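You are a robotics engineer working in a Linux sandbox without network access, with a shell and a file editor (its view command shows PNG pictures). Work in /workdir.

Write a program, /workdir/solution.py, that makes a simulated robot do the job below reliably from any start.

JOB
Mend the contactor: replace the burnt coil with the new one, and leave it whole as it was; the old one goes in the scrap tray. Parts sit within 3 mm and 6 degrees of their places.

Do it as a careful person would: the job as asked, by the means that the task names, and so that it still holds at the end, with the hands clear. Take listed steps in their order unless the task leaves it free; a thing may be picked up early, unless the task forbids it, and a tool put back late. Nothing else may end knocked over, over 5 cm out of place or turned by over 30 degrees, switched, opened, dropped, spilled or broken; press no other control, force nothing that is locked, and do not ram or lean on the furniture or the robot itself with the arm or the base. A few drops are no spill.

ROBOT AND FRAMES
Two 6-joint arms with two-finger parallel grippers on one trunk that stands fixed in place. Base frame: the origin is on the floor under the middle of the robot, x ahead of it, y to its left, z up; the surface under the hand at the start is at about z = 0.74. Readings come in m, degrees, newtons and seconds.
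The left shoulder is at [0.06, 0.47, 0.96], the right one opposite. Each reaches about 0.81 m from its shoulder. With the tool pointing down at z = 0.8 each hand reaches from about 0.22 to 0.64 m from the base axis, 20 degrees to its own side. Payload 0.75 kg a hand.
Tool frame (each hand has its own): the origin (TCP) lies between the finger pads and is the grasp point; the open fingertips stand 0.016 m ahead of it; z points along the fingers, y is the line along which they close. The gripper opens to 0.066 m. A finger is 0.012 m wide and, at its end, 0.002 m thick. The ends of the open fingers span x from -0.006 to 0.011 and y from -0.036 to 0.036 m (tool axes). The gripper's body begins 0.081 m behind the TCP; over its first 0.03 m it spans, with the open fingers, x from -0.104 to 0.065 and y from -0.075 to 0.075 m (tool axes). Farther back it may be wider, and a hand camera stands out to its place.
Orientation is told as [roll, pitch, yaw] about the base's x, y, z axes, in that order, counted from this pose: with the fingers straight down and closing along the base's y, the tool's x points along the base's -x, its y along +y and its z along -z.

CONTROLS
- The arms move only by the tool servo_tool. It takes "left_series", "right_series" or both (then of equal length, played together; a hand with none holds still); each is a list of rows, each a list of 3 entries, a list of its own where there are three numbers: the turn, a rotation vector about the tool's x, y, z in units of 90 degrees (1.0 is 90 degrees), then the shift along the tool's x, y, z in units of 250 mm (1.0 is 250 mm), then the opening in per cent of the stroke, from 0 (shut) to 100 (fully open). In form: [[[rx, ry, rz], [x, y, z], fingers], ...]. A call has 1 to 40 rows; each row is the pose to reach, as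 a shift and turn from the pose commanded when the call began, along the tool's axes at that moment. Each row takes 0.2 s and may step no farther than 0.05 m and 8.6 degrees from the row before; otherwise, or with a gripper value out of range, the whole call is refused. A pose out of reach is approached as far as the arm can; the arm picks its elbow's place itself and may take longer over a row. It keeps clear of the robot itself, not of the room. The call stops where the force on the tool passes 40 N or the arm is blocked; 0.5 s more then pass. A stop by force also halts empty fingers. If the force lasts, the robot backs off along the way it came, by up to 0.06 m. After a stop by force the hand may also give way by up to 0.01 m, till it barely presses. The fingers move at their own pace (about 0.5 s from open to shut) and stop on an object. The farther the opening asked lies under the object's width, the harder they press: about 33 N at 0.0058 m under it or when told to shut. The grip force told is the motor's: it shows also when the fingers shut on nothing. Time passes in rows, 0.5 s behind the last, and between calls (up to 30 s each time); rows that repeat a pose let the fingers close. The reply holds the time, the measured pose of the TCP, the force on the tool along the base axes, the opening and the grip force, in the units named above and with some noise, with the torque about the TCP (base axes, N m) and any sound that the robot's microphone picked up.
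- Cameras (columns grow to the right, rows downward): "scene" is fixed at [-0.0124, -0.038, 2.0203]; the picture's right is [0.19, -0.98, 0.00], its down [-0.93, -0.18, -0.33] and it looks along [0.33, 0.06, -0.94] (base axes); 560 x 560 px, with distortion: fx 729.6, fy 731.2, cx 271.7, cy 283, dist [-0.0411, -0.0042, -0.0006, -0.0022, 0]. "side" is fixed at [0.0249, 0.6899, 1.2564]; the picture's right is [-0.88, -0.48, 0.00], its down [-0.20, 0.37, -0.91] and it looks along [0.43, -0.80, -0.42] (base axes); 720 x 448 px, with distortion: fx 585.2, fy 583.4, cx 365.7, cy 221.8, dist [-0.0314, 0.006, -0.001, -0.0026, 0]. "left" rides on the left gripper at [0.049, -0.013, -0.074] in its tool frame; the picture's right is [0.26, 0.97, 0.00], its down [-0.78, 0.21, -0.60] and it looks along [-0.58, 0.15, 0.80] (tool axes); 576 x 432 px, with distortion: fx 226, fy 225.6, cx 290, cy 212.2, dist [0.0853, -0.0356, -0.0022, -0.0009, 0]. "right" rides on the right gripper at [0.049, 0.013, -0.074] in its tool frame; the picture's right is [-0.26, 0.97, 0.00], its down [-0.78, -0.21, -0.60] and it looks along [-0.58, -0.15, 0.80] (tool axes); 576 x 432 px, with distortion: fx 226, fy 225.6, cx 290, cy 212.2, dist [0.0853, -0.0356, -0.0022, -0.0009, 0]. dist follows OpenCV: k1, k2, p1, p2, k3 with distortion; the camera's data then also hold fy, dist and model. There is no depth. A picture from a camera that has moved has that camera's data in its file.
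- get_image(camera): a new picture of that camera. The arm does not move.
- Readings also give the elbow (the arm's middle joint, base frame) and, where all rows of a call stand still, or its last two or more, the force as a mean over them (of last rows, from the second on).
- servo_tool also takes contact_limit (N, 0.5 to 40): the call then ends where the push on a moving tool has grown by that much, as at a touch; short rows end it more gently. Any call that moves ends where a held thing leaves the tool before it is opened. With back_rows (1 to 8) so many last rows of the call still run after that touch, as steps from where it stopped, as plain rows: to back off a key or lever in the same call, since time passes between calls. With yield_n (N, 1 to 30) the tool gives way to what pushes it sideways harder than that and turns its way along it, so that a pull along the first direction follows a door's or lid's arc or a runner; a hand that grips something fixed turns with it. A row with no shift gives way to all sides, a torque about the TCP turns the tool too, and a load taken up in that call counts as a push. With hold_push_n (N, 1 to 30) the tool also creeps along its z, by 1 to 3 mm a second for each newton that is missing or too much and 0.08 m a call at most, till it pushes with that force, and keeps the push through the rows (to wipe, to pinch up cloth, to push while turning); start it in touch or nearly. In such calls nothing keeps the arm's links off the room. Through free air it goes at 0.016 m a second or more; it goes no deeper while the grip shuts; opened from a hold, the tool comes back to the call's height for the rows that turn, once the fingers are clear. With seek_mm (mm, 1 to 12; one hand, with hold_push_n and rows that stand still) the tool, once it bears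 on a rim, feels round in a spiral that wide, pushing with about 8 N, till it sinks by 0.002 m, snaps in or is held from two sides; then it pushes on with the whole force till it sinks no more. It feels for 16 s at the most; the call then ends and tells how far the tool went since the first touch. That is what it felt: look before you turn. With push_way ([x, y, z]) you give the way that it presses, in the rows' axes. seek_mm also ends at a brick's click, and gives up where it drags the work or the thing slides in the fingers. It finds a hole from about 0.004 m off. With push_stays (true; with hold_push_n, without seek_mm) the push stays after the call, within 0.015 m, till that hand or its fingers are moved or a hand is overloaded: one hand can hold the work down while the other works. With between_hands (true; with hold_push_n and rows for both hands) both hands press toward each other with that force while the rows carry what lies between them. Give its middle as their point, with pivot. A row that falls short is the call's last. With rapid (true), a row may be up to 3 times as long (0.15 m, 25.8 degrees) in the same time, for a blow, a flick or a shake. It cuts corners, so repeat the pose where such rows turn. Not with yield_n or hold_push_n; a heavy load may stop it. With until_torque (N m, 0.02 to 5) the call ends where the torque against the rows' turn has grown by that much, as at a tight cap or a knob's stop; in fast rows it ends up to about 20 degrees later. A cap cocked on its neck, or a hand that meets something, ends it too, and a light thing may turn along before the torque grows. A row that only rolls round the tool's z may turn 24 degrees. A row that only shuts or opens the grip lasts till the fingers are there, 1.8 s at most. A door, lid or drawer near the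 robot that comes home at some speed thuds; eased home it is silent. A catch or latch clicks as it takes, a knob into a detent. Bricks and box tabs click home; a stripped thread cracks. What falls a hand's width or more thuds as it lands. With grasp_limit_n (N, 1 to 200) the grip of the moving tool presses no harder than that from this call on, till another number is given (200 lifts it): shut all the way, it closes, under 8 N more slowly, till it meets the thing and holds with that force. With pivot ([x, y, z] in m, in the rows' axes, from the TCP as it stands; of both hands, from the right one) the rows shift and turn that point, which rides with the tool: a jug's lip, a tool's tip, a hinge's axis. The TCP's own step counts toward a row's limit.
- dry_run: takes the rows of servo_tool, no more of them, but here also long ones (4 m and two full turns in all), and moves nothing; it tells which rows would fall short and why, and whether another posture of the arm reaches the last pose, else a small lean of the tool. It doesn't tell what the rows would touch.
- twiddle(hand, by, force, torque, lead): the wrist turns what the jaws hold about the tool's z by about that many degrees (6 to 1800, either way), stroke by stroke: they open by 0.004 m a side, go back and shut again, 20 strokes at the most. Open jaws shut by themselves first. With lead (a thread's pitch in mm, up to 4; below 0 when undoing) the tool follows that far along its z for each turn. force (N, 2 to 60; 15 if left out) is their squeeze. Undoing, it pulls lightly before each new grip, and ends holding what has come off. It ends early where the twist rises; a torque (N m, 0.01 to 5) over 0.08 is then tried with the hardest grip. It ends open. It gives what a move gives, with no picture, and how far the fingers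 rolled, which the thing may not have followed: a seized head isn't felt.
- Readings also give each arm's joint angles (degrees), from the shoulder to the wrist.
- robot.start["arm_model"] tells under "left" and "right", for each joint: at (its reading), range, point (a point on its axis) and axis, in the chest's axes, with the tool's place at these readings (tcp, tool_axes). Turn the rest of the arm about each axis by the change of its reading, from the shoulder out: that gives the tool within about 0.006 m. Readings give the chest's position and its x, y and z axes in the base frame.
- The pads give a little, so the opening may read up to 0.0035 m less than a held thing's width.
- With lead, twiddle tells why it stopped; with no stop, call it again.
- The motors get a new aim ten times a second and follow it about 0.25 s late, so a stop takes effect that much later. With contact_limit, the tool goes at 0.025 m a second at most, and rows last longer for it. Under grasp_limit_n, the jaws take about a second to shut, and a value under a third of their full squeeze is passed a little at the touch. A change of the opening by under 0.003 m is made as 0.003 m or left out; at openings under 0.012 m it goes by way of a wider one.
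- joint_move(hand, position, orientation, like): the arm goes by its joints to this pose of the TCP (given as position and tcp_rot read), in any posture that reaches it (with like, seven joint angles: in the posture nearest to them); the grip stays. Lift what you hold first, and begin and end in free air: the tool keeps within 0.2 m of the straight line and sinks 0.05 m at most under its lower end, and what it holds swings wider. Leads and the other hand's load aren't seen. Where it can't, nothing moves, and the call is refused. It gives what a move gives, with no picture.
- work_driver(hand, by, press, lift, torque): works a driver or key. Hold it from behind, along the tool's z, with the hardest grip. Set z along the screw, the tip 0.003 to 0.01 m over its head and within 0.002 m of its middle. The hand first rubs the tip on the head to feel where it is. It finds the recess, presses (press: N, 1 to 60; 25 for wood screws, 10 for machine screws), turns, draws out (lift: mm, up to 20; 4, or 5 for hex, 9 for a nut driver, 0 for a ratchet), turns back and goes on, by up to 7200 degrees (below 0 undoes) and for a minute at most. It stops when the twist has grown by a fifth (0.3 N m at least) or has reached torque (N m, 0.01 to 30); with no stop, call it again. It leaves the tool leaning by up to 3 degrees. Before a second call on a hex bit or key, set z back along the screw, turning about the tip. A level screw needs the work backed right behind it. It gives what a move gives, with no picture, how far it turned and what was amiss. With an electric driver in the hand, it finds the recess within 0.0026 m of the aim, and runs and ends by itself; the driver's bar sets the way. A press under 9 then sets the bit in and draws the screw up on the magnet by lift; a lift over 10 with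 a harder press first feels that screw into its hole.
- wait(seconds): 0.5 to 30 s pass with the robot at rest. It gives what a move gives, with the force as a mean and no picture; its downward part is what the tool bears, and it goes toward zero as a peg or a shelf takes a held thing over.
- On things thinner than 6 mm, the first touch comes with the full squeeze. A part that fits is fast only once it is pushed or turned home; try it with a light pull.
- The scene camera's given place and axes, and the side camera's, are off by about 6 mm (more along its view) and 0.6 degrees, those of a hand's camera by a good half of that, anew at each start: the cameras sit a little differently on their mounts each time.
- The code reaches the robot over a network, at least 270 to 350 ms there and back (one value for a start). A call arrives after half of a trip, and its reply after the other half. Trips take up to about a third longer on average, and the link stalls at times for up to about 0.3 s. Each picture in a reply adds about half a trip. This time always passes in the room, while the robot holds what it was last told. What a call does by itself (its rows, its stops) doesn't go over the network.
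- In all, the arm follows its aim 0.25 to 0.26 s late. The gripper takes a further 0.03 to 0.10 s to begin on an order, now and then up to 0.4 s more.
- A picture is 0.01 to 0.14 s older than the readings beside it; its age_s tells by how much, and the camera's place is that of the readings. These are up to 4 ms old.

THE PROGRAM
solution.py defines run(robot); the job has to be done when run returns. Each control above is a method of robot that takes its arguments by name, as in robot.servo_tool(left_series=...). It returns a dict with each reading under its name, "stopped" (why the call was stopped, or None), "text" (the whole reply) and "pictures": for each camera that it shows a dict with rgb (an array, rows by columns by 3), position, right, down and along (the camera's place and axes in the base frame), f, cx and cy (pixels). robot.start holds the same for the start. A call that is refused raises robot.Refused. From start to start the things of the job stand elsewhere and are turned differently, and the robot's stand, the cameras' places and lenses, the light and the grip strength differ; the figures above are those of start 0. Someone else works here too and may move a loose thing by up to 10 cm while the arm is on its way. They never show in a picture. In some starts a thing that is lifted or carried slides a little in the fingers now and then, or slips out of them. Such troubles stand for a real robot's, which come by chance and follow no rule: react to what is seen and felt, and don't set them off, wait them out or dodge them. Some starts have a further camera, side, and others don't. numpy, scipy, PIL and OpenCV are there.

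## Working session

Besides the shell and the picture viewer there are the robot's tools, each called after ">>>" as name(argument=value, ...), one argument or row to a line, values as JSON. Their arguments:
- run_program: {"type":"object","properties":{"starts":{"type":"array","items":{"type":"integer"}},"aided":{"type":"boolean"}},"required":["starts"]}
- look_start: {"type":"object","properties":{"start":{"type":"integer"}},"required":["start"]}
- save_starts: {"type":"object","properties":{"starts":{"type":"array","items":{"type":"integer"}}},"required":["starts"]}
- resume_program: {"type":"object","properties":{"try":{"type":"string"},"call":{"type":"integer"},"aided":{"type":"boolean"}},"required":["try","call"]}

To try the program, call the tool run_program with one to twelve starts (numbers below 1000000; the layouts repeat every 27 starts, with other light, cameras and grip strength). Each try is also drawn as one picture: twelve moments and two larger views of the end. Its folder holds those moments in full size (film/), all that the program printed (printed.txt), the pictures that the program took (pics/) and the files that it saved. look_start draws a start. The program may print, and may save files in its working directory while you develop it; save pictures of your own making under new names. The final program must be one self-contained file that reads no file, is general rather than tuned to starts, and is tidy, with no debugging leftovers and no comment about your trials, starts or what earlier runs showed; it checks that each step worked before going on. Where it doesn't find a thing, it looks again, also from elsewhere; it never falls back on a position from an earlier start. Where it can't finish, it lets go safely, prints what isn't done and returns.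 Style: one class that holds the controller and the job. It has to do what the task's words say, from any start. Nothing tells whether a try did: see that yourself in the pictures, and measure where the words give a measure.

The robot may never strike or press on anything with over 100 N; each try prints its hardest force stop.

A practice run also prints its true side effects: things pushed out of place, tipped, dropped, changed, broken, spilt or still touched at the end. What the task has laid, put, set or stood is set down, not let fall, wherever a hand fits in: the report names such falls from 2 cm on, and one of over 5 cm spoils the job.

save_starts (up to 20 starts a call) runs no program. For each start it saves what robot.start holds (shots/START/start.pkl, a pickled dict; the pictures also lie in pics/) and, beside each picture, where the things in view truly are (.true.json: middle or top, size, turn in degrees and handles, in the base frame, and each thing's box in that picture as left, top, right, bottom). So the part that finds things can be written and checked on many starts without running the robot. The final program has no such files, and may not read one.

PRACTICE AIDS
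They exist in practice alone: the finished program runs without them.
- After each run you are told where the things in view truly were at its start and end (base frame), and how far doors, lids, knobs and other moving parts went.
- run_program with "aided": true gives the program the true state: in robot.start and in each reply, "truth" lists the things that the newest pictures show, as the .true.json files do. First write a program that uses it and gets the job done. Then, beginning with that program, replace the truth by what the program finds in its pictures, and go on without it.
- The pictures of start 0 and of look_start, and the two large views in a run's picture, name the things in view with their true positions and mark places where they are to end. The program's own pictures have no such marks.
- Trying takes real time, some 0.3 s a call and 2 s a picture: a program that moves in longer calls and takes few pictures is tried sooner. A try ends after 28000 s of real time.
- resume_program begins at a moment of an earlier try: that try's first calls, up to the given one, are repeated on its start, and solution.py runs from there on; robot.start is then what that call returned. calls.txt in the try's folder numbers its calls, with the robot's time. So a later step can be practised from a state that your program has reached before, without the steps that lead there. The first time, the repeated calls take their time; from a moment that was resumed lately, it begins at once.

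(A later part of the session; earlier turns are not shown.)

```bash
cd /workdir && cat src/c_hand.py && sed -n 1,330p src/d_job.py
```

```text
# ---------------------------------------------------------------- the hand (tool axes) and the arm

STROKE = 66 * MM
FINGERTIP = np.array([2.5, 0, 18]) * MM
# Lines of the outline of the finger at +y, as its camera sees it, counted from its gripping face.
FINGER_LINES = np.array([[(14.7, 18.6, -19.4), (6.9, 3.0, 18.3)], [(7.3, 0.2, 18.3), (-2.3, 0.1, 18.3)],
                         [(-2.3, 0.1, 18.3), (-25.4, 6.4, -49.4)]]) * MM
FINGER_BLADE = np.array([(7.3, 0, 18.3), (7, 3, 18.3), (-2.3, 0, 18.3), (-28, 7, -58), (21, 31, -50),
                         (18, 5, -40), (-26, 8, -72), (16, 8, -68), (16, 35, -62)]) * MM
FINGER_KNUCKLE = np.array([(x, y, z) for x, z in ((14, -24), (24, -41), (28.5, -49), (27, -56), (10, -60))
                           for y in (4, 36)]) * MM
JOINT_SIGNS = dict(left=(-1, 1, 1, -1, 1, -1), right=(1, 1, 1, 1, 1, 1))
JOINT_ZEROS = (0, -78.69, -11.31, 0, 0, 0)


def both_fingers(points, opening):
    points = points + [0, opening / 2, 0]
    return points * [1, -1, 1], points


def finger_edges(view, opening, correction):
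    counts = (24, 8, 36)
    line = np.vstack([np.linspace(a, b, n + 2)[1:-1] for (a, b), n in zip(FINGER_LINES, counts)])
    ways = np.repeat(FINGER_LINES[:, 1] - FINGER_LINES[:, 0], counts, 0)
    ways = np.vstack([ways * [-1, 1, -1], ways]) / np.tile(norm(ways), 2)[:, None]
    return edges_at(view, apply(correction, np.vstack(both_fingers(line, opening))),
                    ways @ correction[:3, :3].T, *(np.tile(TONES[side], (len(ways), 1)) for side in ("dark", "mat")))


def hand_points(opening, flare=0.4):
    """Points on the fingers, the gripper's body and the camera, to be kept off other things."""
    finger = [(x, y, 18 - back) for back in (0, 6, 12, 20, 30, 42, 56, 72)
              for x in (-4 - 0.34 * back, 2.5, 9 + 0.2 * back + 8 * (back > 50))
              for y in (0, 3 + flare * back)]
    palm = [(x, y, -81) for x in (-104, -70, -35, 0, 35, 65) for y in (-75, -38, 0, 38, 75)]
    camera = [(x, y, z) for x, z in ((42, -62), (66, -72)) for y in (-28, 0, 28)]
    points = np.vstack([*both_fingers(np.array(finger), 0), palm, camera]) * MM
    travel = np.outer(np.repeat([-0.5, 0.5, 0], [len(finger), len(finger), len(palm + camera)]), [0, 1, 0])
    return points + np.multiply.outer(opening, travel)


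def joints_for(arm, tool):
    """Azimuth, shoulder pitch, elbow bend, forearm roll, wrist pitch and tool roll for a pose."""
    upper, fore, hand = arm.lengths
    wrist = tool[..., :3, 3] - hand * tool[..., :3, 2] - arm.shoulder
    azimuth = np.arctan2(wrist[..., 1], wrist[..., 0])
    bend = np.arccos(np.clip((norm(wrist) ** 2 - upper ** 2 - fore ** 2) / (2 * upper * fore), -1, 1))
    pitch = (-np.arctan2(wrist[..., 2], norm(wrist[..., :2]))
             - np.arctan2(fore * np.sin(bend), upper + fore * np.cos(bend)))
    rest = turn("y", -pitch - bend) @ turn("z", -azimuth) @ tool @ turn("y", -np.pi / 2)
    return np.stack([azimuth, pitch, bend, np.arctan2(rest[..., 1, 0], -rest[..., 2, 0]),
                     np.arccos(np.clip(rest[..., 0, 0], -1, 1)),
                     np.arctan2(rest[..., 0, 1], rest[..., 0, 2])], -1)


def tool_for(arm, joints):
    upper, fore, hand = (shift([length, 0, 0]) for length in arm.lengths)
    q = np.moveaxis(joints, -1, 0)
    return (shift(arm.shoulder) @ turn("z", q[0]) @ turn("y", q[1]) @ upper @ turn("y", q[2]) @ fore
            @ turn("x", q[3]) @ turn("y", q[4]) @ hand @ turn("x", q[5]) @ turn("y", np.pi / 2))


def rates(arm, joints, point=(0, 0, 0)):
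    """How the tool turns, and how a point of it moves (rows), with each joint (columns)."""
    tools = tool_for(arm, joints + 1e-4 * np.eye(7, 6, -1)) @ shift(point)
    return np.hstack([rotvec_of(tools[1:] @ inverse(tools[0])), (tools[1:] - tools[0])[:, :3, 3]]).T / 1e-4


def joints_read(arm, reading):
    """The joint angles of a reading, made finer by the tool's position."""
    told = (np.delete(reading[arm.side + "_joint angles"], 2) * JOINT_SIGNS[arm.side] + JOINT_ZEROS) * DEG
    gap = reading[arm.side + "_position"] - tool_for(arm, told)[:3, 3]
    return told + np.linalg.pinv(rates(arm, told)[3:]) @ gap


def line_between(start, end, stride):
    """Poses in a straight line after start, up to end."""
    twist, way = rotvec_of(end @ inverse(start)), end[:3, 3] - start[:3, 3]
    count = int(max(norm(way) / stride, norm(twist) / (4 * DEG))) + 1
    part = np.arange(1, count + 1)[:, None] / count
    return shift(part * way) @ about(start[:3, 3], part * twist) @ start


# ---------------------------------------------------------------- the table, as a map of heights

CELL = 2 * MM
MAP_ORIGIN, MAP_SHAPE = np.array([0.0, -0.7]), (700, 500)
MAP_POINTS = np.dstack([*np.meshgrid(*(MAP_ORIGIN[i] + CELL * np.arange(MAP_SHAPE[1 - i]) for i in (0, 1))),
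                        np.full(MAP_SHAPE, TABLE)])


def look_up(grid, points):
    cells = ((points[..., :2] - MAP_ORIGIN) / CELL).round().astype(int)
    return grid[np.clip(cells[..., 1], 0, MAP_SHAPE[0] - 1), np.clip(cells[..., 0], 0, MAP_SHAPE[1] - 1)]


def widened(grid, margin):
    return cv2.dilate(grid, disc(round(margin / CELL)))


def distance_from(mask):
    return cv2.distanceTransform((~mask).astype(np.uint8), cv2.DIST_L2, 5) * CELL


def heights_of(name, at):
    grid = np.full(MAP_SHAPE, TABLE, np.float32)
    for box in sorted(apply(at, corners(BODIES[name].low, BODIES[name].high)), key=lambda b: b[:, 2].max()):
        fill_hull(grid, (box[:, :2] - MAP_ORIGIN) / CELL, float(box[:, 2].max()))
    return grid


def clearance(ground, tools, points):
    """How high above the ground the lowest of the points stays, for each pose of the tool."""
    placed = apply(tools, points)
    return (placed[..., 2] - look_up(ground, placed)).min(-1)


def rests_of(name):
    """Poses at the origin on each face (rows; upright first, then on either end) at many yaws."""
    tips = pose(np.array([(0, 0, 0), (1, 0, 0), (-1, 0, 0), (0, 1, 0), (0, -1, 0), (2, 0, 0)]) * np.pi / 2)
    tips = tips @ shift(-BODIES[name].middle)
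    tips = raised(tips, -apply(tips, hull_of(name))[..., 2].min(1))
    return turn("z", np.arange(0, 360, 15) * DEG) @ tips[:, None]


def grasps_of(name):
    """Tool poses in a part's frame: closing along any axis that fits, from all round that axis."""
    shape, grasps = BODIES[name], []
    for closing in (turn("z", np.pi / 2), np.eye(4), turn("x", np.pi / 2)):
        if 2 * shape.half @ np.abs(closing[:3, 1]) < STROKE - 8 * MM:
            tools = closing @ np.concatenate([turn("x", side) @ turn("y", np.arange(0, 360, 5) * DEG)
                                              for side in (0, np.pi)])
            pinch = shape.middle if abs(closing[2, 1]) > 0.5 else shape.pinch * UP
            if name == "cover":  # held near one end and leaning outward, so that the camera sees past it
                tools = tools[tools[:, 2, 0] < 0.05]
                pinch = pinch + np.outer(np.sign(tools[:, 1, 0]), [0, 22 * MM, 0])
            grasps.append(shift(pinch) @ tools @ shift(-FINGERTIP))
    return np.concatenate(grasps)


def width_in(name, grasp):
    return 2 * np.abs(grasp[..., :3, 1]).round() @ BODIES[name].half


def nearest_like(name, at, other):
    """Of the poses in which a thing looks the same as in this one, that nearest to the other."""
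    count = BODIES[name].symmetry
    likes = at @ turn("z", np.arange(count) * 2 * np.pi / count)
    return likes[angle_between(other, likes).argmin()]


def misfit(name, at, goal):
    """Distance and angle between two poses of a part, like turns left aside."""
    return norm(middle_of(name, at) - middle_of(name, goal)), angle_between(at, nearest_like(name, goal, at))


# ---------------------------------------------------------------- the job

STEPS = (("cover", "aside"), ("carrier", "aside"), ("armature", "aside"), ("burnt coil", "tray"),
         ("new coil", "seat"), ("armature", "seat"), ("carrier", "seat"), ("cover", "seat"))
FAIR_FIT, GOOD_FIT, SURE_FIT = 0.35, 0.45, 0.55  # shares of a thing's edges that a picture shows
SLACK = 11 * MM  # by which the fingers open wider than a part where there is little room
SWEEP = [np.array([x, y, TABLE]) for y in (0.1, 0.25, -0.05, 0.4, -0.2) for x in (0.33, 0.48)]
TRUNK = (0.195, 0.11)  # how far ahead, and how high above the table, the hands must keep off the robot
# A motor leads its joint by the friction, and by a sag that grows with the lever of the hand's
# weight (first row turning down, second row up). A joint at rest sticks, then slips by a least step.
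FRICTION = np.array([0.13, 0.35, 0.39, 0.16, 0.22, 0.17]) * DEG
SAG = np.array([[0, 4.0, 0.8, 2.2, 3.6, 0], [0, 0.95, 0.8, 2.2, 3.6, 0]]) * DEG
SLIP = np.array([0.14, 0.2, 0.45, 0.2, 0.28, 0.25]) * DEG
JOINT_SETS = np.array(list(np.ndindex((2,) * 6)))[1:]
# Errors of the tool that count alike: about x, y, z and along x, y, z.
LEEWAY = np.array([0.9 * DEG, 0.9 * DEG, 0.6 * DEG, 0.5 * MM, 0.5 * MM, 1.8 * MM])


class Mender:
    """Drives both arms through the job. A step that goes wrong raises RuntimeError and is redone."""

    def __init__(self, robot):
        self.robot, self.reading = robot, robot.start
        self.arms = [self.new_arm(side) for side in ("left", "right")]
        self.things, self.lost = {}, {}
        self.latched, self.troubled = True, False
        self.mat = np.zeros(MAP_SHAPE, bool)
        self.backdrop = np.full(MAP_SHAPE, TABLE + 0.1, np.float32)

    def new_arm(self, side):
        start = self.robot.start
        model = start["arm_model"][side]
        chain = np.array([model["point"][1], model["point"][3], model["point"][5], model["tcp"]])
        arm = SimpleNamespace(
            side=side, lengths=norm(np.diff(chain, axis=0)),
            shoulder=start["chest position"] + chain[0] @ np.array(start["chest axes"]),
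            trim=np.zeros((2, 6)), parked=False, skew=np.eye(4), offset=np.zeros(3), fixed_at=None,
            fixes=[], mount=None, mount_score=-1.0, opening=STROKE, holds=None, grip=None)
        arm.angles = joints_read(arm, start)
        arm.aim = self.resting_aim(arm)
        return arm

    # ------------------------------------------------------------ moving

    def width(self, arm):
        return self.reading[arm.side + "_grip_width"]

    def force(self, arm):
        return self.reading[arm.side + "_wrist_force"]

    def tool(self, arm, angles=None):
        """The tool's true pose: that of the joints, corrected by what the camera last saw."""
        read = tool_for(arm, arm.angles if angles is None else angles)
        true = arm.skew @ read
        true[..., :3, 3] = read[..., :3, 3] + arm.offset
        return true

    def set_tool(self, arm, true):
        read = tool_for(arm, arm.angles)
        arm.skew, arm.offset = pose(rotvec_of(true @ inverse(read))), true[:3, 3] - read[:3, 3]
        arm.fixed_at = arm.angles

    def joints(self, arm, tools):
        """The joint angles at which the tool truly has these poses."""
        read = inverse(arm.skew) @ tools
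        read[..., :3, 3] = tools[..., :3, 3] - arm.offset
        return joints_for(arm, read)

    def swung(self, arm, tool, rise):
        """The pose to which the shoulder alone brings the tool when it lifts it by that much."""
        angles = self.joints(arm, tool)
        return self.tool(arm, angles + np.eye(6)[1] * rise / rates(arm, angles)[5, 1])

    def leads(self, arm, angles):
        return np.outer([-1, 1], FRICTION) + SAG * rates(arm, angles)[5] + arm.trim

    def resting_aim(self, arm):
        return arm.angles + self.leads(arm, arm.angles).mean(0)

    def command(self, arm, aims):
        """Send the motors through these joint angles, in rows that servo_tool accepts."""
        path = [arm.aim]
        for aim in aims:
            a, b = tool_for(arm, np.array([path[-1], aim]))
            rows = int(max(norm(b[:3, 3] - a[:3, 3]) / 0.04, angle_between(a, b) / (7 * DEG))) + 1
            path += list(np.linspace(path[-1], aim, rows + 1)[1:])
        for first in range(1, len(path), 40):
            aims = np.array(path[first:first + 40])
            rows = [[(rotvec_of(step) / (np.pi / 2)).tolist(), (step[:3, 3] / 0.25).tolist(),
                     float(100 * arm.opening / STROKE)]
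                    for step in inverse(tool_for(arm, arm.aim)) @ tool_for(arm, aims)]
            self.reading = self.robot.servo_tool(**{arm.side + "_series": rows})
            self.latched |= "snap" in self.reading.get("heard", "")
            arm.angles, arm.aim, arm.parked = joints_read(arm, self.reading), aims[-1], False
            trouble = self.reading["stopped"]
            if trouble:
                arm.trim[:] = 0
                arm.aim = self.resting_aim(arm)
            elif "out of reach" in self.reading["text"]:
                trouble = "a pose is out of reach"
                arm.aim = arm.angles + np.clip(arm.aim - arm.angles, *self.leads(arm, arm.angles))
            if arm.holds and self.width(arm) < width_in(arm.holds, inverse(arm.grip)) - 8 * MM:
                name, arm.holds = arm.holds, None
                self.things[name] = self.tool(arm) @ arm.grip
                self.lose(name, "left the fingers")
            if trouble:
                raise RuntimeError(trouble)

    def follow(self, arm, path, free=True):
        """Move through joint angles with each motor leading, and learn from where the joints stop."""
        there, since, way, aims = arm.angles, arm.angles, np.zeros(6), [arm.aim]
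        for angles in path:
            turning = np.sign(angles - there) * (np.abs(angles - there) > SLIP / 3)
            since = np.where(turning * (turning != way), there, since)
            way, there = np.where(turning, turning, way), np.where(turning, angles, there)
            down, up = self.leads(arm, angles)
            aims.append(np.where(turning, angles + np.where(turning > 0, up, down), aims[-1]))
        self.command(arm, aims[1:])
        asked, short = np.abs(there - since), there - arm.angles
        telling = (asked > 0.9 * SLIP) & (free | (short * way < 0.4 * asked))
        sides = np.array([way < 0, way > 0]) | (asked > 5 * DEG)
        arm.trim += 0.45 * np.clip(short, -DEG, DEG) * telling * sides
        drift = arm.trim.mean(0) - np.clip(arm.trim.mean(0), -0.6 * DEG, 0.6 * DEG)
        arm.aim, arm.trim = arm.aim - drift, np.clip(arm.trim - drift, -1.2 * DEG, 1.2 * DEG)

    def glide(self, arm, goal, stride=10 * MM, free=True):
        self.follow(arm, self.joints(arm, line_between(self.tool(arm), goal, stride)), free)

    def errors(self, arm, goal):
        """What each joint does at the fingertips or the held part, and what is wanted, in leeways."""
        effects = rates(arm, arm.angles, arm.grip[:3, 3] if arm.holds else FINGERTIP) / LEEWAY[:, None]
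        return effects, effects @ (self.joints(arm, goal) - arm.angles)

    def nudge(self, arm, goal, free=True):
        """Make a short move with only those joints that are worth unsticking."""
        effects, wanted = self.errors(arm, goal)
        steps = np.linalg.pinv(effects * JOINT_SETS[:, None]) @ wanted
        steps = JOINT_SETS * np.sign(steps) * np.maximum(np.abs(steps), SLIP)
        reversing = steps * (arm.aim - self.resting_aim(arm)) < 0
        scatter = JOINT_SETS * SLIP * norm(effects.T) * np.where(reversing, 0.7, 0.5)
        best = np.argmin(np.hypot(norm(steps @ effects.T - wanted), norm(scatter)))
        self.follow(arm, [arm.angles + steps[best]], free)

    def settle(self, arm, goal, leeways, tries=5):
        """Glide to the goal and nudge the tool until it is within so many leeways."""
        if np.abs(self.errors(arm, goal)[1]).max() > 8:
            self.glide(arm, goal)
        for _ in range(tries):
            if np.abs(self.errors(arm, goal)[1]).max() < leeways:
                return
            self.nudge(arm, goal)

    def descend(self, arm, goal, stride):
        """Go straight down to the goal in short steps; True if something bears the tool up."""
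        height = self.tool(arm)[2, 3] - goal[2, 3]
        for level in np.linspace(height, 0, int(max(height, 0) / stride) + 2)[1:]:
            self.nudge(arm, raised(goal, level), free=False)
            before, height = height, self.tool(arm)[2, 3] - goal[2, 3]
            force, stalled = self.force(arm), before - height < 0.4 * stride
            if force[2] > 13 or stalled and height - level > (4 if force[2] > 10.5 else 6) * MM:
                return True
        return False

    def relax(self, arm):
        """Stop pressing: aim each joint where it stands."""
        self.command(arm, [self.resting_aim(arm)])

    def set_fingers(self, arm, opening):
        arm.opening = min(opening, STROKE)
        self.command(arm, [arm.aim] * 2)

    def ground(self, margin, without=None):
        """Heights of everything on the table, each thing widened by the margin."""
        heights = [heights_of(name, at) for name, at in self.things.items() if name != without]
        return np.maximum(self.backdrop, widened(np.max(heights + [0 * self.backdrop], 0), margin))

    def travel(self, arm, goal):
        """Go to the goal, or as low over it as is safe, rising no more than the ground demands."""
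        if arm.fixes:  # the error that the camera saw in the most similar posture
            there, last = self.joints(arm, goal), (arm.fixed_at, arm.skew, arm.offset)
            arm.fixed_at, arm.skew, arm.offset = min(arm.fixes + [last], key=lambda fix: np.abs(fix[0] - there).sum())
        points = hand_points(self.width(arm))
        margin = 18 * MM if arm.fixed_at is not None else 35 * MM
        if arm.holds:
            points, margin = np.vstack([points, apply(arm.grip, BODIES[arm.holds].points[::3])]), 14 * MM
        start = self.tool(arm)
        ends = self.joints(arm, np.array([start, goal]))
        count = int(max(norm(goal[:3, 3] - start[:3, 3]) / 0.025, np.abs(ends[1] - ends[0]).max() / (6 * DEG)))
        part = np.linspace(0, 1, count + 2)[:, None]
        tools = self.tool(arm, ends[0] + part * (ends[1] - ends[0]))
        lift = margin - clearance(self.ground(14 * MM), tools, points)
        end = raised(goal, max(lift[-1], 0))
        apart = 0.025 * np.maximum(np.abs(part - part.T) * (count + 1) - 1.5, 0)
        tools = raised(tools, np.maximum((tools[:, 2, 3] + lift - 0.7 * apart).max(1) - tools[:, 2, 3], 0))
        self.follow(arm, self.joints(arm, np.concatenate([
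            line_between(start, tools[0], 12 * MM), tools[1:], line_between(tools[-1], end, 15 * MM)])))

    def park(self, arm):
        if not arm.parked:
            self.travel(arm, shift([*arm.shoulder[:2] + [0.27, 0], TABLE + 0.24]) @ turn("y", np.pi))
            arm.parked = True

    def make_way(self, arm):
        self.park(self.arms[arm is self.arms[0]])

    # ------------------------------------------------------------ looking

    def picture(self, camera):
        return self.robot.get_image(camera=camera)["pictures"][camera]

    def calibrate(self, arm, picture):
        """Find where the camera sits on the hand from the outline of the open fingers."""
        view = view_of(picture)
        view.camera = inverse(tool_for(arm, arm.angles)) @ view.camera
        found = best_match(view, [lambda change: finger_edges(view, self.width(arm), change)],
                           spread(view.camera, (0.3, 0.3, 0.3), (2, 2, 4.5)), 24)
        if found.score > arm.mount_score:
            arm.mount, arm.mount_score = inverse(found.correction) @ view.camera, found.score

    def hand_view(self, arm):
        picture = self.picture(arm.side)
        if arm.mount_score < 0.95 and self.width(arm) > 60 * MM:
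            self.calibrate(arm, picture)
        tool = self.tool(arm)
        view = view_of(picture, tool @ arm.mount)
        for shape in (FINGER_BLADE, FINGER_KNUCKLE):
            for finger in both_fingers(shape, self.width(arm)):
                fill_hull(view.free, project(view, apply(tool, finger)), 0)
        view.free = cv2.erode(view.free, np.ones((7, 7), np.uint8))
        return view

    def doubt(self, arm):
        """How unsure the tool's pose is; that grows with the way gone since the camera fixed it."""
        tilt, place = 3.0, 11.0
        if arm.fixed_at is not None:
            gone = np.abs(arm.angles - arm.fixed_at).sum() / DEG
            tilt, place = min(0.5 + 0.025 * gone, 2.5), min(1.2 + 0.07 * gone, 7.0)
        return spread(shift(self.tool(arm)[:3, 3]), [tilt] * 3, [place, place, min(place, 6)])

    def others(self, *names):
        """The poses of all things but these, with what the hands hold."""
        held = {arm.holds: self.tool(arm) @ arm.grip for arm in self.arms if arm.holds}
        return {name: at for name, at in {**self.things, **held}.items() if name not in names}

    def lose(self, name, reason):
        self.lost[name] = self.things.pop(name)
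        raise RuntimeError(f"the {name} {reason}")

    def refix(self, arm, view, correction):
        self.set_tool(arm, correction @ self.tool(arm))
        view.camera = correction @ view.camera

    def see_base(self, arm, view, without=None):
        """Fix the tool's pose by the contactor, which stands still."""
        whole = {name: at for name, at in self.things.items()
                 if name == "base" or name != without and self.is_seated(name)}
        twists = self.doubt(arm)
        for scale, tries in ((1, 24), (2, 60)):
            found = fit(view, [whole], self.others(*whole), twists * scale, tries)
            if found and found.score > GOOD_FIT:
                self.refix(arm, view, inverse(found.correction))
                arm.fixes += [] if arm.holds else [(arm.angles, arm.skew, arm.offset)]
                return
        raise RuntimeError("the contactor is not where it was expected")

    def see_loose(self, arm, view, name):
        """Look for a thing that lies on the table near its known place, and level the tool by it."""
        at = self.things[name]
        doubt = self.doubt(arm)
        if name == "armature":  # too slim to tell the tool's tilt or height
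            doubt = doubt * np.array([0.05, 0.05, 1, 1.3, 1.3, 0.25])[:, None]
        twists = np.vstack([doubt, spread(shift(middle_of(name, at)), (0.1, 0.1, 4), (4, 4, 0.1))])
        quarters = turn("z", np.arange(4 if name == "new coil" else 1) * np.pi / 2)  # these look much alike
        found = fit(view, [{name: at @ quarter} for quarter in quarters], self.others(name), twists, 30)
        if not found or found.score < GOOD_FIT:
            self.lose(name, "is not where it was expected")
        seen, tool = found.poses[name], self.tool(arm)
        up = UP @ (at @ quarters[found.index])[:3, :3]
        correction = about(tool[:3, 3], np.cross(seen[:3, :3] @ up, UP))
        gap = middle_of(name, at) - middle_of(name, correction @ seen)
        correction = shift(gap if arm.fixed_at is None and norm(gap) < 35 * MM else gap * UP) @ correction
        self.refix(arm, view, correction)
        self.things[name] = correction @ seen

    def see_grip(self, arm, view, margin=0.1):
        """Measure how the held part sits between the fingers; a change has to fit better by the margin."""
        name, tool = arm.holds, self.tool(arm)
        guess, others, hold = [{name: tool @ arm.grip}], self.others(name), tool @ shift([0, 0, 10 * MM])
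        fits = [fit(view, guess, others, spread(hold, turns, shifts), tries) for turns, shifts, tries in (
            ((0.1, 0.1, 0.1), (0.1, 0.1, 0.1), 1), ((0.6, 0.8, 0.6), (1.5, 0.8, 1.5), 12),
            ((0.8, 6, 0.8), (5, 0.8, 5), 40))]
        merits = [found.score - cost if found else 0 for found, cost in zip(fits, (0, margin, margin + 0.08))]
        found = fits[np.argmax(merits)]
        if not found or found.score < FAIR_FIT:
            raise RuntimeError(f"the {name} can't be made out in the hand")
        arm.grip = inverse(tool) @ found.poses[name]

    def see_seated(self, arm, name, doubt=1):
        """Measure where a part lies in or on the contactor, giving its seat the benefit of the doubt."""
        view, at, seat, others = self.hand_view(arm), self.things[name], self.seat_of(name), self.others(name)
        self.see_base(arm, view, without=name)
        fits = [fit(view, [{name: seat}], others, spread(seat, (0.1, 0.1, 0.6), (0.7, 0.7, 0.3)), 6),
                fit(view, [{name: at}], others, doubt * spread(at, (4, 3, 1.5), (1.5, 1.5, 4)), 40 * doubt ** 2)]
        found = fits[np.argmax([found.score - cost if found else 0 for found, cost in zip(fits, (0, 0.22))])]
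        if not found or found.score < SURE_FIT:
            self.lose(name, "can't be made out in the contactor")
        self.things[name] = found.poses[name]

    def search(self, view, name, doubt, faces=1):
        """Look all over a view for a thing on the mat or in the tray; its fits, the best first."""
        others, rests, fits = self.others(name), rests_of(name)[:faces, :24 // BODIES[name].symmetry], []
        places = sightings(view, name, others, 3)
        if faces > 1 and "tray" in others:
            places.append(others["tray"][:3, 3] + TRAY_FLOOR * UP)
        for place in places:
            guesses = [{name: at} for at in shift(place) @ rests.reshape(-1, 4, 4)]
            if name == "base":
                guesses = [dict(guess, cover=raised(guess[name], BODIES["cover"].seat)) for guess in guesses]
            twists = np.vstack([doubt, spread(shift(place), (0.1, 0.1, 5), (9, 9, 0.5))])
            found = fit(view, guesses, others, twists, 1)
            if found:
                guess = guesses[found.index][name]
                slid = (middle_of(name, found.poses[name]) - middle_of(name, guess)) * (1 - UP)
                found.at = shift(slid) @ about(place, rotvec_of(found.correction) * UP) @ guess
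                fits.append(found)
        return sorted(fits, key=lambda found: -found.evidence)

    def scene_view(self):
        for arm in self.arms:
            self.park(arm)
```

```bash
cd /workdir && sed -n 330,800p src/d_job.py
```

```text
            self.park(arm)
        return view_of(self.picture("scene"))

    def hover(self, place):
        """Bring the nearer hand to where its camera sees all round a place on the table."""
        arm = self.arms[int(place[1] < 0)]
        way = place[:2] - arm.shoulder[:2]
        lean = np.arctan2(max(norm(way) - 0.45, 0), 0.32)
        self.make_way(arm)
        self.travel(arm, shift([*place[:2], TABLE]) @ turn("z", np.arctan2(way[1], way[0]))
                    @ turn("y", np.pi - lean) @ shift((arm.lengths[2] - 0.32 / np.cos(lean)) * UP))
        return arm

    def find(self, name):
        """Look for a thing from close by: where it was, where the scene camera hints at it, then all over."""
        last = self.lost.get(name)
        if last is not None and name != "tray" and self.is_over_base(name, last, 30 * MM):
            arm = self.hover(self.things["base"][:3, 3])
            self.things[name] = raised(last, -clearance(self.ground(0), last, BODIES[name].points))
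            with suppress(RuntimeError):
                return self.see_seated(arm, name, doubt=3)
            self.things.pop(name, None)
        hints = [found.at for found in self.search(self.scene_view(), name, np.zeros((0, 6)))]
        hints[1:1] = [] if last is None else [last]
        for place in [middle_of(name, at) for at in hints] + SWEEP:
            arm = self.hover(place)
            for found in self.search(self.hand_view(arm), name, self.doubt(arm), 1 if name in ("base", "tray") else 6):
                if found.score > (GOOD_FIT if name == "tray" else SURE_FIT) and found.size > 130:
                    self.things[name] = nearest_like(name, found.at, found.at if last is None else last)
                    return
        raise RuntimeError(f"the {name} was not found")

    def survey(self):
        """Find the things, the free mat, and what rises behind it."""
        for arm in self.arms:
            self.calibrate(arm, self.robot.start["pictures"][arm.side])
        view = self.scene_view()
        for name in ("base", "tray", "new coil"):
            fits = self.search(view, name, np.zeros((0, 6)))
            if fits and fits[0].score > GOOD_FIT:
                self.things[name] = fits[0].at
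            else:
                self.find(name)
            if name == "base":
                self.things.update({part: self.seat_of(part) for part, _ in STEPS[:4]})
        on_mat = np.isin(colour_map(view), ("mat", "shade")) | silhouette(view, self.things, 4)
        mat = sample(on_mat.astype(np.uint8), project(view, MAP_POINTS))
        mat = cv2.morphologyEx(mat, cv2.MORPH_CLOSE, np.ones((7, 7), np.uint8))
        regions = cv2.connectedComponents(mat)[1]
        self.mat = regions == look_up(regions, self.things["base"][:3, 3])
        behind = MAP_POINTS[..., 0] > self.things["base"][0, 3]
        rise = 2 * distance_from(self.mat)
        rise = np.where(MAP_POINTS[..., 0] < TRUNK[0], TRUNK[1], np.minimum(rise, np.where(behind, 0.15, 0.015)))
        self.backdrop = (TABLE + rise).astype(np.float32)
        return True

    # ------------------------------------------------------------ planning

    def seat_of(self, name):
        return raised(self.things["base"], BODIES[name].seat)

    def is_seated(self, name):
        distance, angle = misfit(name, self.things[name], self.seat_of(name))
        return name != "base" and distance < 3.2 * MM and angle < 4 * DEG

    def is_over_base(self, name, at, margin=0.0):
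        offset = apply(inverse(self.things["base"]), middle_of(name, at)[None])[0]
        return (np.abs(offset) < BODIES["base"].half + margin)[:2].all()

    def is_at(self, name, where):
        if where == "seat":
            return self.is_seated(name) and name not in self.lost and (name != "cover" or self.latched)
        if where == "aside":
            return not self.is_over_base(name, self.things[name])
        spot = apply(inverse(self.things["tray"]) @ self.things[name], hull_of(name))
        return np.abs(spot[:, :2]).max() < 53 * MM and spot[:, 2].min() < TRAY_FLOOR + 4 * MM

    def free_spots(self, name, rests):
        """Poses for a part on the free mat, and a cost for those with little room round them."""
        room = distance_from(~self.mat | (self.ground(6 * MM, name) > TABLE + MM))
        places = MAP_POINTS[::10, ::10][room[::10, ::10] > 40 * MM]
        spots = (shift(places)[:, None] @ rests.reshape(-1, 4, 4)).reshape(-1, 4, 4)
        gap = look_up(room, apply(spots, BODIES[name].points[::12])).min(1)
        near = norm(spots[:, :2, 3] - self.things["base"][:2, 3])
        cost = (np.maximum(55 * MM - gap, 0) / (20 * MM)) ** 2 + 3 * near
        return spots[gap > 18 * MM], cost[gap > 18 * MM]

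    def goals(self, name, where):
        """Poses in which a part may end up, with their costs."""
        if where == "aside":
            spots, costs = self.free_spots(name, pose(rotvec_of(self.things["base"])))
            return spots, costs + 10 * np.maximum(0.14 - np.abs(spots[:, 1, 3]), 0)  # leaves the middle free
        if where == "tray":
            poses = raised(self.things["tray"], TRAY_FLOOR) @ rests_of(name)[0]
            return poses, np.zeros(len(poses))
        return self.seat_of(name)[None], np.zeros(1)

    def efforts(self, arm, name, places, grasps):
        """The cost of each grasp (columns) on the part at each place (rows); infinite if it fails."""
        tools = places[:, None] @ grasps
        span = norm(tools[..., :3, 3] - arm.offset - arm.lengths[2] * tools[..., :3, 2] - arm.shoulder)
        lean = np.arccos(np.clip(-tools[..., 2, 2], -1, 1))
        able = (span < 0.57) & (span > 0.27) & (lean < 56 * DEG) & (np.abs(tools[..., 2, 1]) < 0.4)
        cost, tools = np.full(able.shape, np.inf), tools[able]
        if able.any():
            angles = self.joints(arm, tools) / DEG
            limited = (angles[:, 1] > -13) | (angles[:, 4] > 116) | (angles[:, 4] < 20) | (np.abs(angles[:, 5]) > 160)
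            snug = (width_in(name, grasps) + SLACK)[np.nonzero(able)[1]]
            blocked, cramped, tight = (
                clearance(self.ground(margin * MM, name), tools, points) < 0.5 * MM
                for margin, points in ((0, hand_points(snug, flare=0)), (6, hand_points(snug)), (14, hand_points(STROKE))))
            cost[able] = np.where(limited | blocked, np.inf, (lean[able] / (25 * DEG)) ** 2 + 3 * cramped + tight
                                  + (np.maximum(span[able] - 0.51, 0) / 0.025) ** 3 + (angles[:, 5] / 180) ** 2)
        return cost

    def plan(self, name, where):
        """The next move of a part toward its place, if need be by way of stops on the mat."""
        start, (ends, end_costs) = self.things[name][None], self.goals(name, where)
        grasps, rests = grasps_of(name), rests_of(name)
        grasps = grasps[np.minimum((start @ grasps)[:, 2, 2], grasps[:, 2, 2]) < -0.5]
        picks = np.array([self.efforts(arm, name, start, grasps) for arm in self.arms])
        drops = np.array([self.efforts(arm, name, ends, grasps) for arm in self.arms]) + end_costs[:, None]
        if where == "seat":
            drops += 12 * (grasps[:, 2, 2] > -np.cos(32 * DEG))
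        costs = picks + drops
        # A stop is upright. A fallen part may first have to stand on end, and before that be turned as it lies.
        for stands, bearable in ((rests[0], 7), (rests[1:3], np.inf), (rests[3:], np.inf)):
            if costs.min(initial=np.inf) < bearable:
                break
            spots, spot_costs = self.free_spots(name, stands)
            keep = np.argsort(spot_costs + 20 * np.abs(spots[:, 1, 3]))[:1500]
            stops = np.array([np.vstack([self.efforts(arm, name, some, grasps) for some in np.array_split(spots[keep], 6)])
                              for arm in self.arms])
            onward = (stops + drops.min(1, initial=np.inf)[:, None]).min((0, 2)) + spot_costs[keep] + 3
            drops = stops + onward[:, None]
            if (picks + drops).min(initial=np.inf) < costs.min(initial=np.inf):
                costs, ends, where = picks + drops, spots[keep], "aside"
        if not np.isfinite(costs).any():
            self.lose(name, "can't be taken as it lies")
        side, end, grasp = np.unravel_index(costs.argmin(), costs.shape)
        return self.arms[side], grasps[grasp], ends[end], where

    # ------------------------------------------------------------ handling

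    def see(self, arm, name):
        view = self.hand_view(arm)
        if self.is_seated(name):
            self.see_base(arm, view)
        else:
            self.see_loose(arm, view, name)

    def pick(self, arm, name, grasp):
        planned = self.things[name]
        self.travel(arm, raised(planned @ grasp @ shift([0, 0, -30 * MM]), 30 * MM))
        self.see(arm, name)
        distance, angle = misfit(name, self.things[name], planned)
        if distance > 20 * MM or angle > 12 * DEG:
            raise RuntimeError(f"the {name} has moved")
        for _ in range(3):
            at = self.things[name]
            top = apply(at, hull_of(name))[:, 2].max()
            depth = top - apply(at @ grasp, hand_points(STROKE))[:, 2].min()
            self.settle(arm, raised(at @ grasp, depth + 7 * MM), 3)
            self.see(arm, name)
            if norm((self.things[name] @ grasp - self.tool(arm))[:2, 3]) < 4 * MM:
                break
        goal = self.things[name] @ grasp
        if clearance(self.ground(14 * MM, name), goal, hand_points(STROKE)) < 0:
            self.set_fingers(arm, width_in(name, grasp) + SLACK)
        if self.descend(arm, raised(goal, 1.5 * MM), 6 * MM):
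            self.lose(name, "does not let the fingers down beside it")
        self.settle(arm, goal, 1.5, tries=4)
        self.set_fingers(arm, 0)
        if abs(self.width(arm) - width_in(name, grasp) + 0.7 * MM) > 2.5 * MM:
            self.lose(name, "is not between the fingers")
        arm.holds, arm.grip = name, inverse(self.tool(arm)) @ self.things.pop(name)
        self.lost.pop(name, None)
        self.latched &= name != "cover"

    def release(self, arm):
        """Let go of a part that rests on something, and rise to where the camera sees it."""
        self.relax(arm)
        name, arm.holds = arm.holds, None
        self.things[name] = self.tool(arm) @ arm.grip
        self.set_fingers(arm, self.width(arm) + SLACK)
        self.glide(arm, raised(self.tool(arm), 38 * MM))
        self.set_fingers(arm, STROKE)

    def set_down(self, arm, goal, in_tray):
        name = arm.holds
        self.travel(arm, goal @ inverse(arm.grip))
        view = self.hand_view(arm)
        self.see_grip(arm, view, 0)
        if in_tray:
            before = self.things["tray"]
            self.see_loose(arm, view, "tray")
            goal = self.things["tray"] @ inverse(before) @ goal
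        tool = goal @ inverse(arm.grip)
        self.settle(arm, raised(tool, 8 * MM), 4)
        if not self.descend(arm, raised(tool, -24 * MM), 4 * MM):
            raise RuntimeError(f"nothing bears the {name}")
        self.release(arm)
        self.things[name] = goal
        self.see_loose(arm, self.hand_view(arm), name)

    def line_up(self, arm, seat):
        """Look and correct until the shoulder alone would lower the held part into its guides."""
        name, shape = arm.holds, BODIES[arm.holds]
        foot, rim = hull_of(name)[::2], raised(seat, shape.rim - shape.seat)
        for look in range(5):
            view = self.hand_view(arm)
            self.see_grip(arm, view, 0.1 if name == "armature" else 0)
            self.see_base(arm, view)
            gap = (self.tool(arm) @ arm.grip)[2, 3] - rim[2, 3]
            entry = self.swung(arm, self.tool(arm), -gap)
            miss = apply(inverse(rim) @ entry @ arm.grip, foot) - foot
            if np.abs(miss[:, :2]).max() < (0.6 + 0.25 * look) * MM and np.ptp(miss[:, 2]) < 3 * MM and gap < 9 * MM:
                break
            hover = gap if 3 * MM < gap < 7 * MM else 5 * MM
            self.settle(arm, self.swung(arm, rim @ inverse(arm.grip), hover), 1.2 if gap < 10 * MM else 2, tries=4)
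        gap = (self.tool(arm) @ arm.grip)[2, 3] - rim[2, 3]
        self.follow(arm, [self.joints(arm, self.swung(arm, self.tool(arm), -gap - 4 * MM))], free=False)

    def sink(self, arm, seat):
        """Lower the held part to its seat, circling under light pressure wherever it lands on a rim."""
        shape, tool = BODIES[arm.holds], seat @ inverse(arm.grip)
        height = self.tool(arm)[2, 3] - tool[2, 3]
        landed = height > shape.rim - shape.seat - 2.5 * MM
        for radius in np.array([1.5, 1.8, 2.4, 3]) * MM:
            if landed:
                ring = apply(turn("z", np.arange(12) * np.pi / 6), np.array([[radius, 0, height - 4.5 * MM]]))
                self.follow(arm, self.joints(arm, shift(ring[:, 0]) @ tool), free=False)
            self.descend(arm, raised(tool, -8 * MM), 4.5 * MM)
            height = self.tool(arm)[2, 3] - tool[2, 3]
            landed = height > 3 * MM
            if not landed:
                break
        return height < 4 * MM

    def insert(self, arm, seat):
        name, shape = arm.holds, BODIES[arm.holds]
        self.glide(arm, raised(self.tool(arm), 20 * MM))
        self.see_grip(arm, self.hand_view(arm), 0)
        self.travel(arm, seat @ inverse(arm.grip))
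        for _ in range(3):
            self.line_up(arm, seat)
            if self.sink(arm, seat):
                self.release(arm)
                self.see_seated(arm, name)
                return
            self.relax(arm)
            self.glide(arm, raised(seat @ inverse(arm.grip), shape.rim - shape.seat + 12 * MM), 6 * MM)
        raise RuntimeError(f"the {name} does not go in")

    def press_home(self, arm):
        """Push on the middle of the cover with shut fingers until it snaps in."""
        over = self.tool(arm)
        top = apply(self.things["cover"], 2 * BODIES["cover"].middle[None])
        touching = shift((top - apply(over, FINGERTIP[None]))[0]) @ over
        self.set_fingers(arm, 0)
        self.settle(arm, raised(touching, 7 * MM), 4)
        for depth in np.arange(3, 46, 3) * MM:
            if not self.latched and self.force(arm)[2] < 31:
                strayed = (self.tool(arm) - touching)[:3, 3] * [1, 1, 0]
                self.glide(arm, shift(-depth * UP - strayed) @ touching, 4 * MM, free=False)
        self.relax(arm)
        self.glide(arm, over)
        self.set_fingers(arm, STROKE)
        if not self.latched:
            raise RuntimeError("the cover does not snap in")

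    def recover(self):
        """Get the hands empty and clear after a step that went wrong."""
        for arm in self.arms:
            if arm.parked:
                continue
            self.relax(arm)
            if not arm.holds:
                self.set_fingers(arm, self.width(arm) + SLACK)
            self.glide(arm, raised(self.tool(arm), 30 * MM))
            if arm.holds:
                spots, costs = self.goals(arm.holds, "aside")
                costs = costs + self.efforts(arm, arm.holds, spots, inverse(arm.grip)[None])[:, 0]
                self.set_down(arm, spots[costs.argmin()], False)
            self.set_fingers(arm, STROKE)
        self.troubled = False

    def advance(self, name, where):
        """Make the next move that takes a part toward its place; True once it is seen to be there."""
        for thing in (name, "tray")[:1 + (where == "tray")]:
            if thing not in self.things:
                self.find(thing)
        if self.is_at(name, where):
            return True
        arm, grasp, goal, where = self.plan(name, where)
        self.make_way(arm)
        self.pick(arm, name, grasp)
        if where == "seat":
            self.insert(arm, goal)
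            if name == "cover" and self.is_seated(name):
                self.press_home(arm)
        else:
            self.set_down(arm, goal, where == "tray")
        return False

    def withdraw(self):
        for arm in self.arms:
            self.park(arm)
        return True

    def persist(self, step, *arguments):
        """Repeat a step until it reports success, clearing up after each mishap."""
        for _ in range(10):
            try:
                if self.troubled:
                    self.recover()
                if step(*arguments):
                    return True
            except (RuntimeError, self.robot.Refused) as trouble:
                print(f"Trouble: {trouble}.")
                self.troubled = True
        return False

    def mend(self):
        steps = list(STEPS)
        if self.persist(self.survey):
            while steps and self.persist(self.advance, *steps[0]):
                del steps[0]
        self.persist(self.withdraw)
        if steps:
            print("Not done:", ", ".join(f"{name} to {where}" for name, where in steps))


def run(robot):
    Mender(robot).mend()
```

```bash
cd /workdir && cat dev/build.sh dev/hook.py dev/chaos.py dev/zoom.py dev/log.sh; ls runs | tail -30
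```

```text
#!/bin/bash
cd /workdir; cat src/a_geometry.py src/b_vision.py src/c_hand.py src/d_job.py > core.py
if [ "$1" = final ]; then cp core.py solution.py; else cat core.py dev/hook.py | sed "s/^VERBOSE = 1/VERBOSE = ${1:-1}/" > solution.py; fi
python3 -m py_compile solution.py && wc -l core.py


# ================================================================= development hooks
import pickle, time, traceback, sys
np.set_printoptions(suppress=True, precision=2, linewidth=200)
VERBOSE = 1
_fit = fit
_state = dict(n=0, robot=None)
def _t(): return _state['m'].reading['time']
def fit(view, guesses, fixed, twists, tries):
    f = _fit(view, guesses, fixed, twists, tries)
    _state['fits'].append(dict(pic=_state['n'] - 1, camera=view.camera.copy(), guesses=guesses, fixed=fixed, twists=twists, tries=tries, free=np.packbits(view.free), found=f and dict(poses=f.poses, score=f.score)))
    if f:
        n = list(f.poses)[0]; g = guesses[f.index][n]
        print(f'   fit p{_state["n"]-1} {list(f.poses)} s={f.score:.2f} n={f.size:.0f} u={f.surprise:.1f} d={(middle_of(n, f.poses[n]) - middle_of(n, g)) * 1000} r={rotvec_of(f.correction) / DEG}')
    else: print('   fit none', list(guesses[0]))
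    return f
class Proxy:
    def __init__(s, robot): s.r = robot; s.start = robot.start; s.Refused = robot.Refused; s.log = []
    def __getattr__(s, name):
        def call(**kw):
            o = getattr(s.r, name)(**kw)
            if name == 'get_image':
                _state['n'] += 1
                q = dict(o); q['pictures'] = {k: dict(p, rgb=None) for k, p in o['pictures'].items()}
                s.log.append((name, kw, q))
                if 'truth' in o: s.truth = o['truth']
            else: s.log.append((name, kw, o))
            return o
        return call
import zlib, base64
def snap(m, what, *a):
    _state['states'][len(m.robot.log)] = (what, a and a[0], zlib.compress(pickle.dumps(dict(arms=[vars(x) for x in m.arms], args=a, rest={k: v for k, v in vars(m).items() if k not in ('robot', 'arms', 'reading')}))))
class Dev(Mender):
    def advance(s, *a): snap(s, 'advance', *a); return Mender.advance(s, *a)
    def insert(s, arm, *a): snap(s, 'insert', arm.holds, arm.side, *a); return Mender.insert(s, arm, *a)
    def recover(s, *a): snap(s, 'recover'); return Mender.recover(s, *a)
    def follow(s, arm, path, free=True):
        q0 = arm.angles; f0 = arm.trim.copy(); l0 = arm.aim - q0; by = sys._getframe(1).f_code.co_name
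        try: Mender.follow(s, arm, path, free)
        finally:
            q1 = arm.angles; qg = path[-1]; e = (s.tool(arm) - s.tool(arm, qg))[:3, 3] * 1000
            _state['moves'].append(dict(side=arm.side, q0=q0, q1=q1, qg=qg, f0=f0, l0=l0, l1=arm.aim - q1, free=free, n=len(path), e=e, F=s.reading[arm.side + '_wrist_force'], by=by, t=_t()))
            if VERBOSE > 1: print(f'     mv t={_t():.0f} {by} n={len(path)} z={(s.tool(arm)[2,3]-TABLE)*1000:.1f} e={e} want={(qg-q0)/DEG} miss={(q1-qg)/DEG} F={s.reading[arm.side+"_wrist_force"]}')
    def command(s, arm, aims):
        try: Mender.command(s, arm, aims)
        finally:
            if s.reading.get('heard') or s.reading['stopped']: print(f'  t={_t():.0f} call {len(s.robot.log)} HEARD {s.reading.get("heard")} STOP {s.reading["stopped"]} F={s.reading[arm.side+"_wrist_force"]} w={s.width(arm)*1000:.1f}')
    def see_grip(s, arm, view, *a):
        g = arm.grip; Mender.see_grip(s, arm, view, *a); d = (arm.grip - g)[:3, 3] * 1000; r = rotvec_of(arm.grip @ inverse(g)) / DEG
        if norm(d) > 1.5 or norm(r) > 1.5: print(f'  t={_t():.0f} p{_state["n"]-1} grip moved {d} {r}')
    def calibrate(s, arm, picture):
        Mender.calibrate(s, arm, picture)
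        if VERBOSE > 1: print('   mount', arm.side, round(arm.mount_score, 2), arm.mount[:3, 3] * 1000)
    def plan(s, name, where):
        r = Mender.plan(s, name, where)
        arm, g, goal, via = r; a, b = s.things[name] @ g, goal @ g
        d = lambda t: f'{t[:3,3]*1000} lean {np.arcsin(t[2,0])/-DEG:.0f} span {norm(t[:3,3]-arm.lengths[2]*t[:3,2]-arm.shoulder):.3f} roll {s.joints(arm,t)[5]/DEG:.0f}'
        print(f't={_t():.0f} call {len(s.robot.log)} p{_state["n"]} PLAN {name}->{where} {arm.side} via={via} up={s.things[name][2,:3].round(1)}>{goal[2,:3].round()} from {d(a)} to {d(b)}')
        return r
    def search(s, view, name, *a):
        r = Mender.search(s, view, name, *a)
        print(f'  t={_t():.0f} p{_state["n"]-1} SEARCH {name}', *[f'{f.score:.2f}/{f.size:.0f} {middle_of(name, f.at)[:2]*1000} up={f.at[2,:3].round()};' for f in r]); return r
    def set_fingers(s, arm, o):
        Mender.set_fingers(s, arm, o)
        if o == 0: print(f'  t={_t():.0f} grip {s.width(arm)*1000:.1f} F={s.reading[arm.side+"_wrist_force"]} skew={rotvec_of(arm.skew)/DEG} off={arm.offset*1000}')
    def line_up(s, arm, seat, *a):
        Mender.line_up(s, arm, seat, *a); m = inverse(seat) @ s.tool(arm) @ arm.grip
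        print(f'  t={_t():.0f} p{_state["n"]-1} entered {m[:3,3]*1000} {rotvec_of(m)/DEG}')
    def descend(s, arm, goal, *a):
        r = Mender.descend(s, arm, goal, *a)
        print(f'  t={_t():.0f} descend touch={r} e={(s.tool(arm)-goal)[:3,3]*1000} F={s.reading[arm.side+"_wrist_force"]}')
        return r
    def sink(s, arm, seat):
        r = Mender.sink(s, arm, seat); m = inverse(seat) @ s.tool(arm) @ arm.grip
        print(f'  t={_t():.0f} sunk {r} {m[:3,3]*1000} {rotvec_of(m)/DEG}'); return r
    def see_seated(s, arm, name, *a, **k):
        Mender.see_seated(s, arm, name, *a, **k); m = inverse(s.seat_of(name)) @ s.things[name]
        print(f'  t={_t():.0f} SEATED? {name} {m[:3,3]*1000} {rotvec_of(m)/DEG}')
def run(robot):
    p = Proxy(robot); _state.update(n=0, fits=[], moves=[], states={}); m = _state['m'] = _state.get('cls', Dev)(p)
    import io, contextlib; buf = io.StringIO()
    with contextlib.redirect_stdout(buf):
        try: m.mend()
        except Exception: print('CRASH', traceback.format_exc())
        print('END t', _t(), 'calls', len(p.log), 'pics', _state['n'], 'cpu', round(time.process_time()))
    if type(robot).__name__ != 'Offline': open('log.txt', 'w').write(buf.getvalue())
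    print('\n'.join([l[:90] for l in buf.getvalue().split('\n') if l.startswith(('Trouble', 'Not done', 'END', 'CRASH')) or 'snap' in l][-7:]))
    if type(robot).__name__ != 'Offline': pickle.dump(dict(start=robot.start, log=p.log, fits=_state['fits'], moves=_state['moves'], states=_state['states']), open('record.pkl', 'wb'))

def resumed(robot, blob):
    p = Proxy(robot); _state.update(n=0, fits=[], moves=[], states={}); d = pickle.loads(zlib.decompress(base64.b64decode(blob)))
    m = _state['m'] = Dev.__new__(Dev); vars(m).update(d['rest']); m.robot, m.reading = p, robot.start
    m.arms = [SimpleNamespace(**x) for x in d['arms']]
    return m, d['args']
def finish(m):
    print('END t', _t(), 'calls', len(m.robot.log), 'pics', _state['n'], 'cpu', round(time.process_time()))
    pickle.dump(dict(start=m.robot.start, log=m.robot.log, fits=_state['fits'], moves=_state['moves'], states=_state['states']), open('record.pkl', 'wb'))

# ---- chaos: deliberate mishaps, chosen by the start's joint angles
class Chaos(Dev):
    def setup(s):
        s.rng = np.random.default_rng(int(abs(s.robot.start['left_position'][1]) * 1e4) + SEED); s.picks = 0
        s.when = set(s.rng.choice(8, DROPS, replace=False)); s.due = False
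    def pick(s, arm, name, grasp):
        Dev.pick(s, arm, name, grasp); s.due = s.picks in s.when; s.picks += 1
    def follow(s, arm, path, free=True):
        if s.due and arm.holds and sys._getframe(1).f_code.co_name == 'travel':
            s.due = False; k = s.rng.integers(1, len(path))
            Dev.follow(s, arm, path[:k], free)
            if s.rng.random() < TILT: s.glide(arm, raised(s.tool(arm), 15 * MM) @ pose(np.array([s.rng.uniform(-25, 25), s.rng.uniform(-30, 30), 0]) * DEG))
            print(f't={_t():.0f} CHAOS drop {arm.holds} row {k}/{len(path)} at', (s.tool(arm) @ arm.grip)[:3, 3] * 1000)
            name, arm.holds = arm.holds, None; s.set_fingers(arm, STROKE); arm.holds = name; arm.opening = 0
            s.glide(arm, raised(s.tool(arm), 30 * MM)) if 0 else None
            arm.holds = None; arm.opening = STROKE; s.things[name] = s.tool(arm) @ arm.grip; s.lose(name, 'left the fingers')
        Dev.follow(s, arm, path, free)
    def mend(s): s.setup(); Dev.mend(s)
Dev0 = Dev
_run = run
def run(robot):
    _state['cls'] = Chaos; _run(robot)
# usage: zoom.py run name pic... : enlarged crops of a thing, without marks
exec(open('/workdir/dev/rec.py').read())
R=Rec(sys.argv[1]);ims=[]
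for a in sys.argv[3:]:
    f=[f for f in R.fits_of(int(a)) if f['found'] and sys.argv[2] in f['found']['poses']];f=max(f,key=lambda f:f['found']['score']);v=R.view(f)
    px=project(v,apply(f['found']['poses'][sys.argv[2]],hull_of(sys.argv[2])));lo,hi=px.min(0)-12,px.max(0)+12;h=int((hi-lo).max())
    im=cv2.resize(cv2.getRectSubPix(R.picture(int(a))['rgb'][...,::-1].copy(),(h,h),tuple(((lo+hi)/2).tolist())),(420,420),interpolation=cv2.INTER_CUBIC)
    cv2.putText(im,f"{a} {f['found']['score']:.2f}",(5,20),0,.6,(0,0,255),2);ims.append(im)
mont(ims,4,'/workdir/pics/m.png')
#!/bin/bash
for r in /workdir/runs/$1; do echo == $r; f=$r/log.txt; [ -f $f ] || f=$r/printed.txt; grep -v "mv t" $f | grep -v "   fit" | grep -v "   mount" | cut -c1-${2:-170}; done
012_start3
012_start5
013_start3
014_start3
015_start10
015_start11
015_start13
015_start22
015_start6
015_start7
015_start8
015_start9
016_start12
016_start14
016_start15
016_start16
016_start17
016_start18
016_start19
016_start20
016_start21
016_start23
016_start24
016_start7
017_start12
017_start14
017_start17
017_start25
017_start26
017_start7
```

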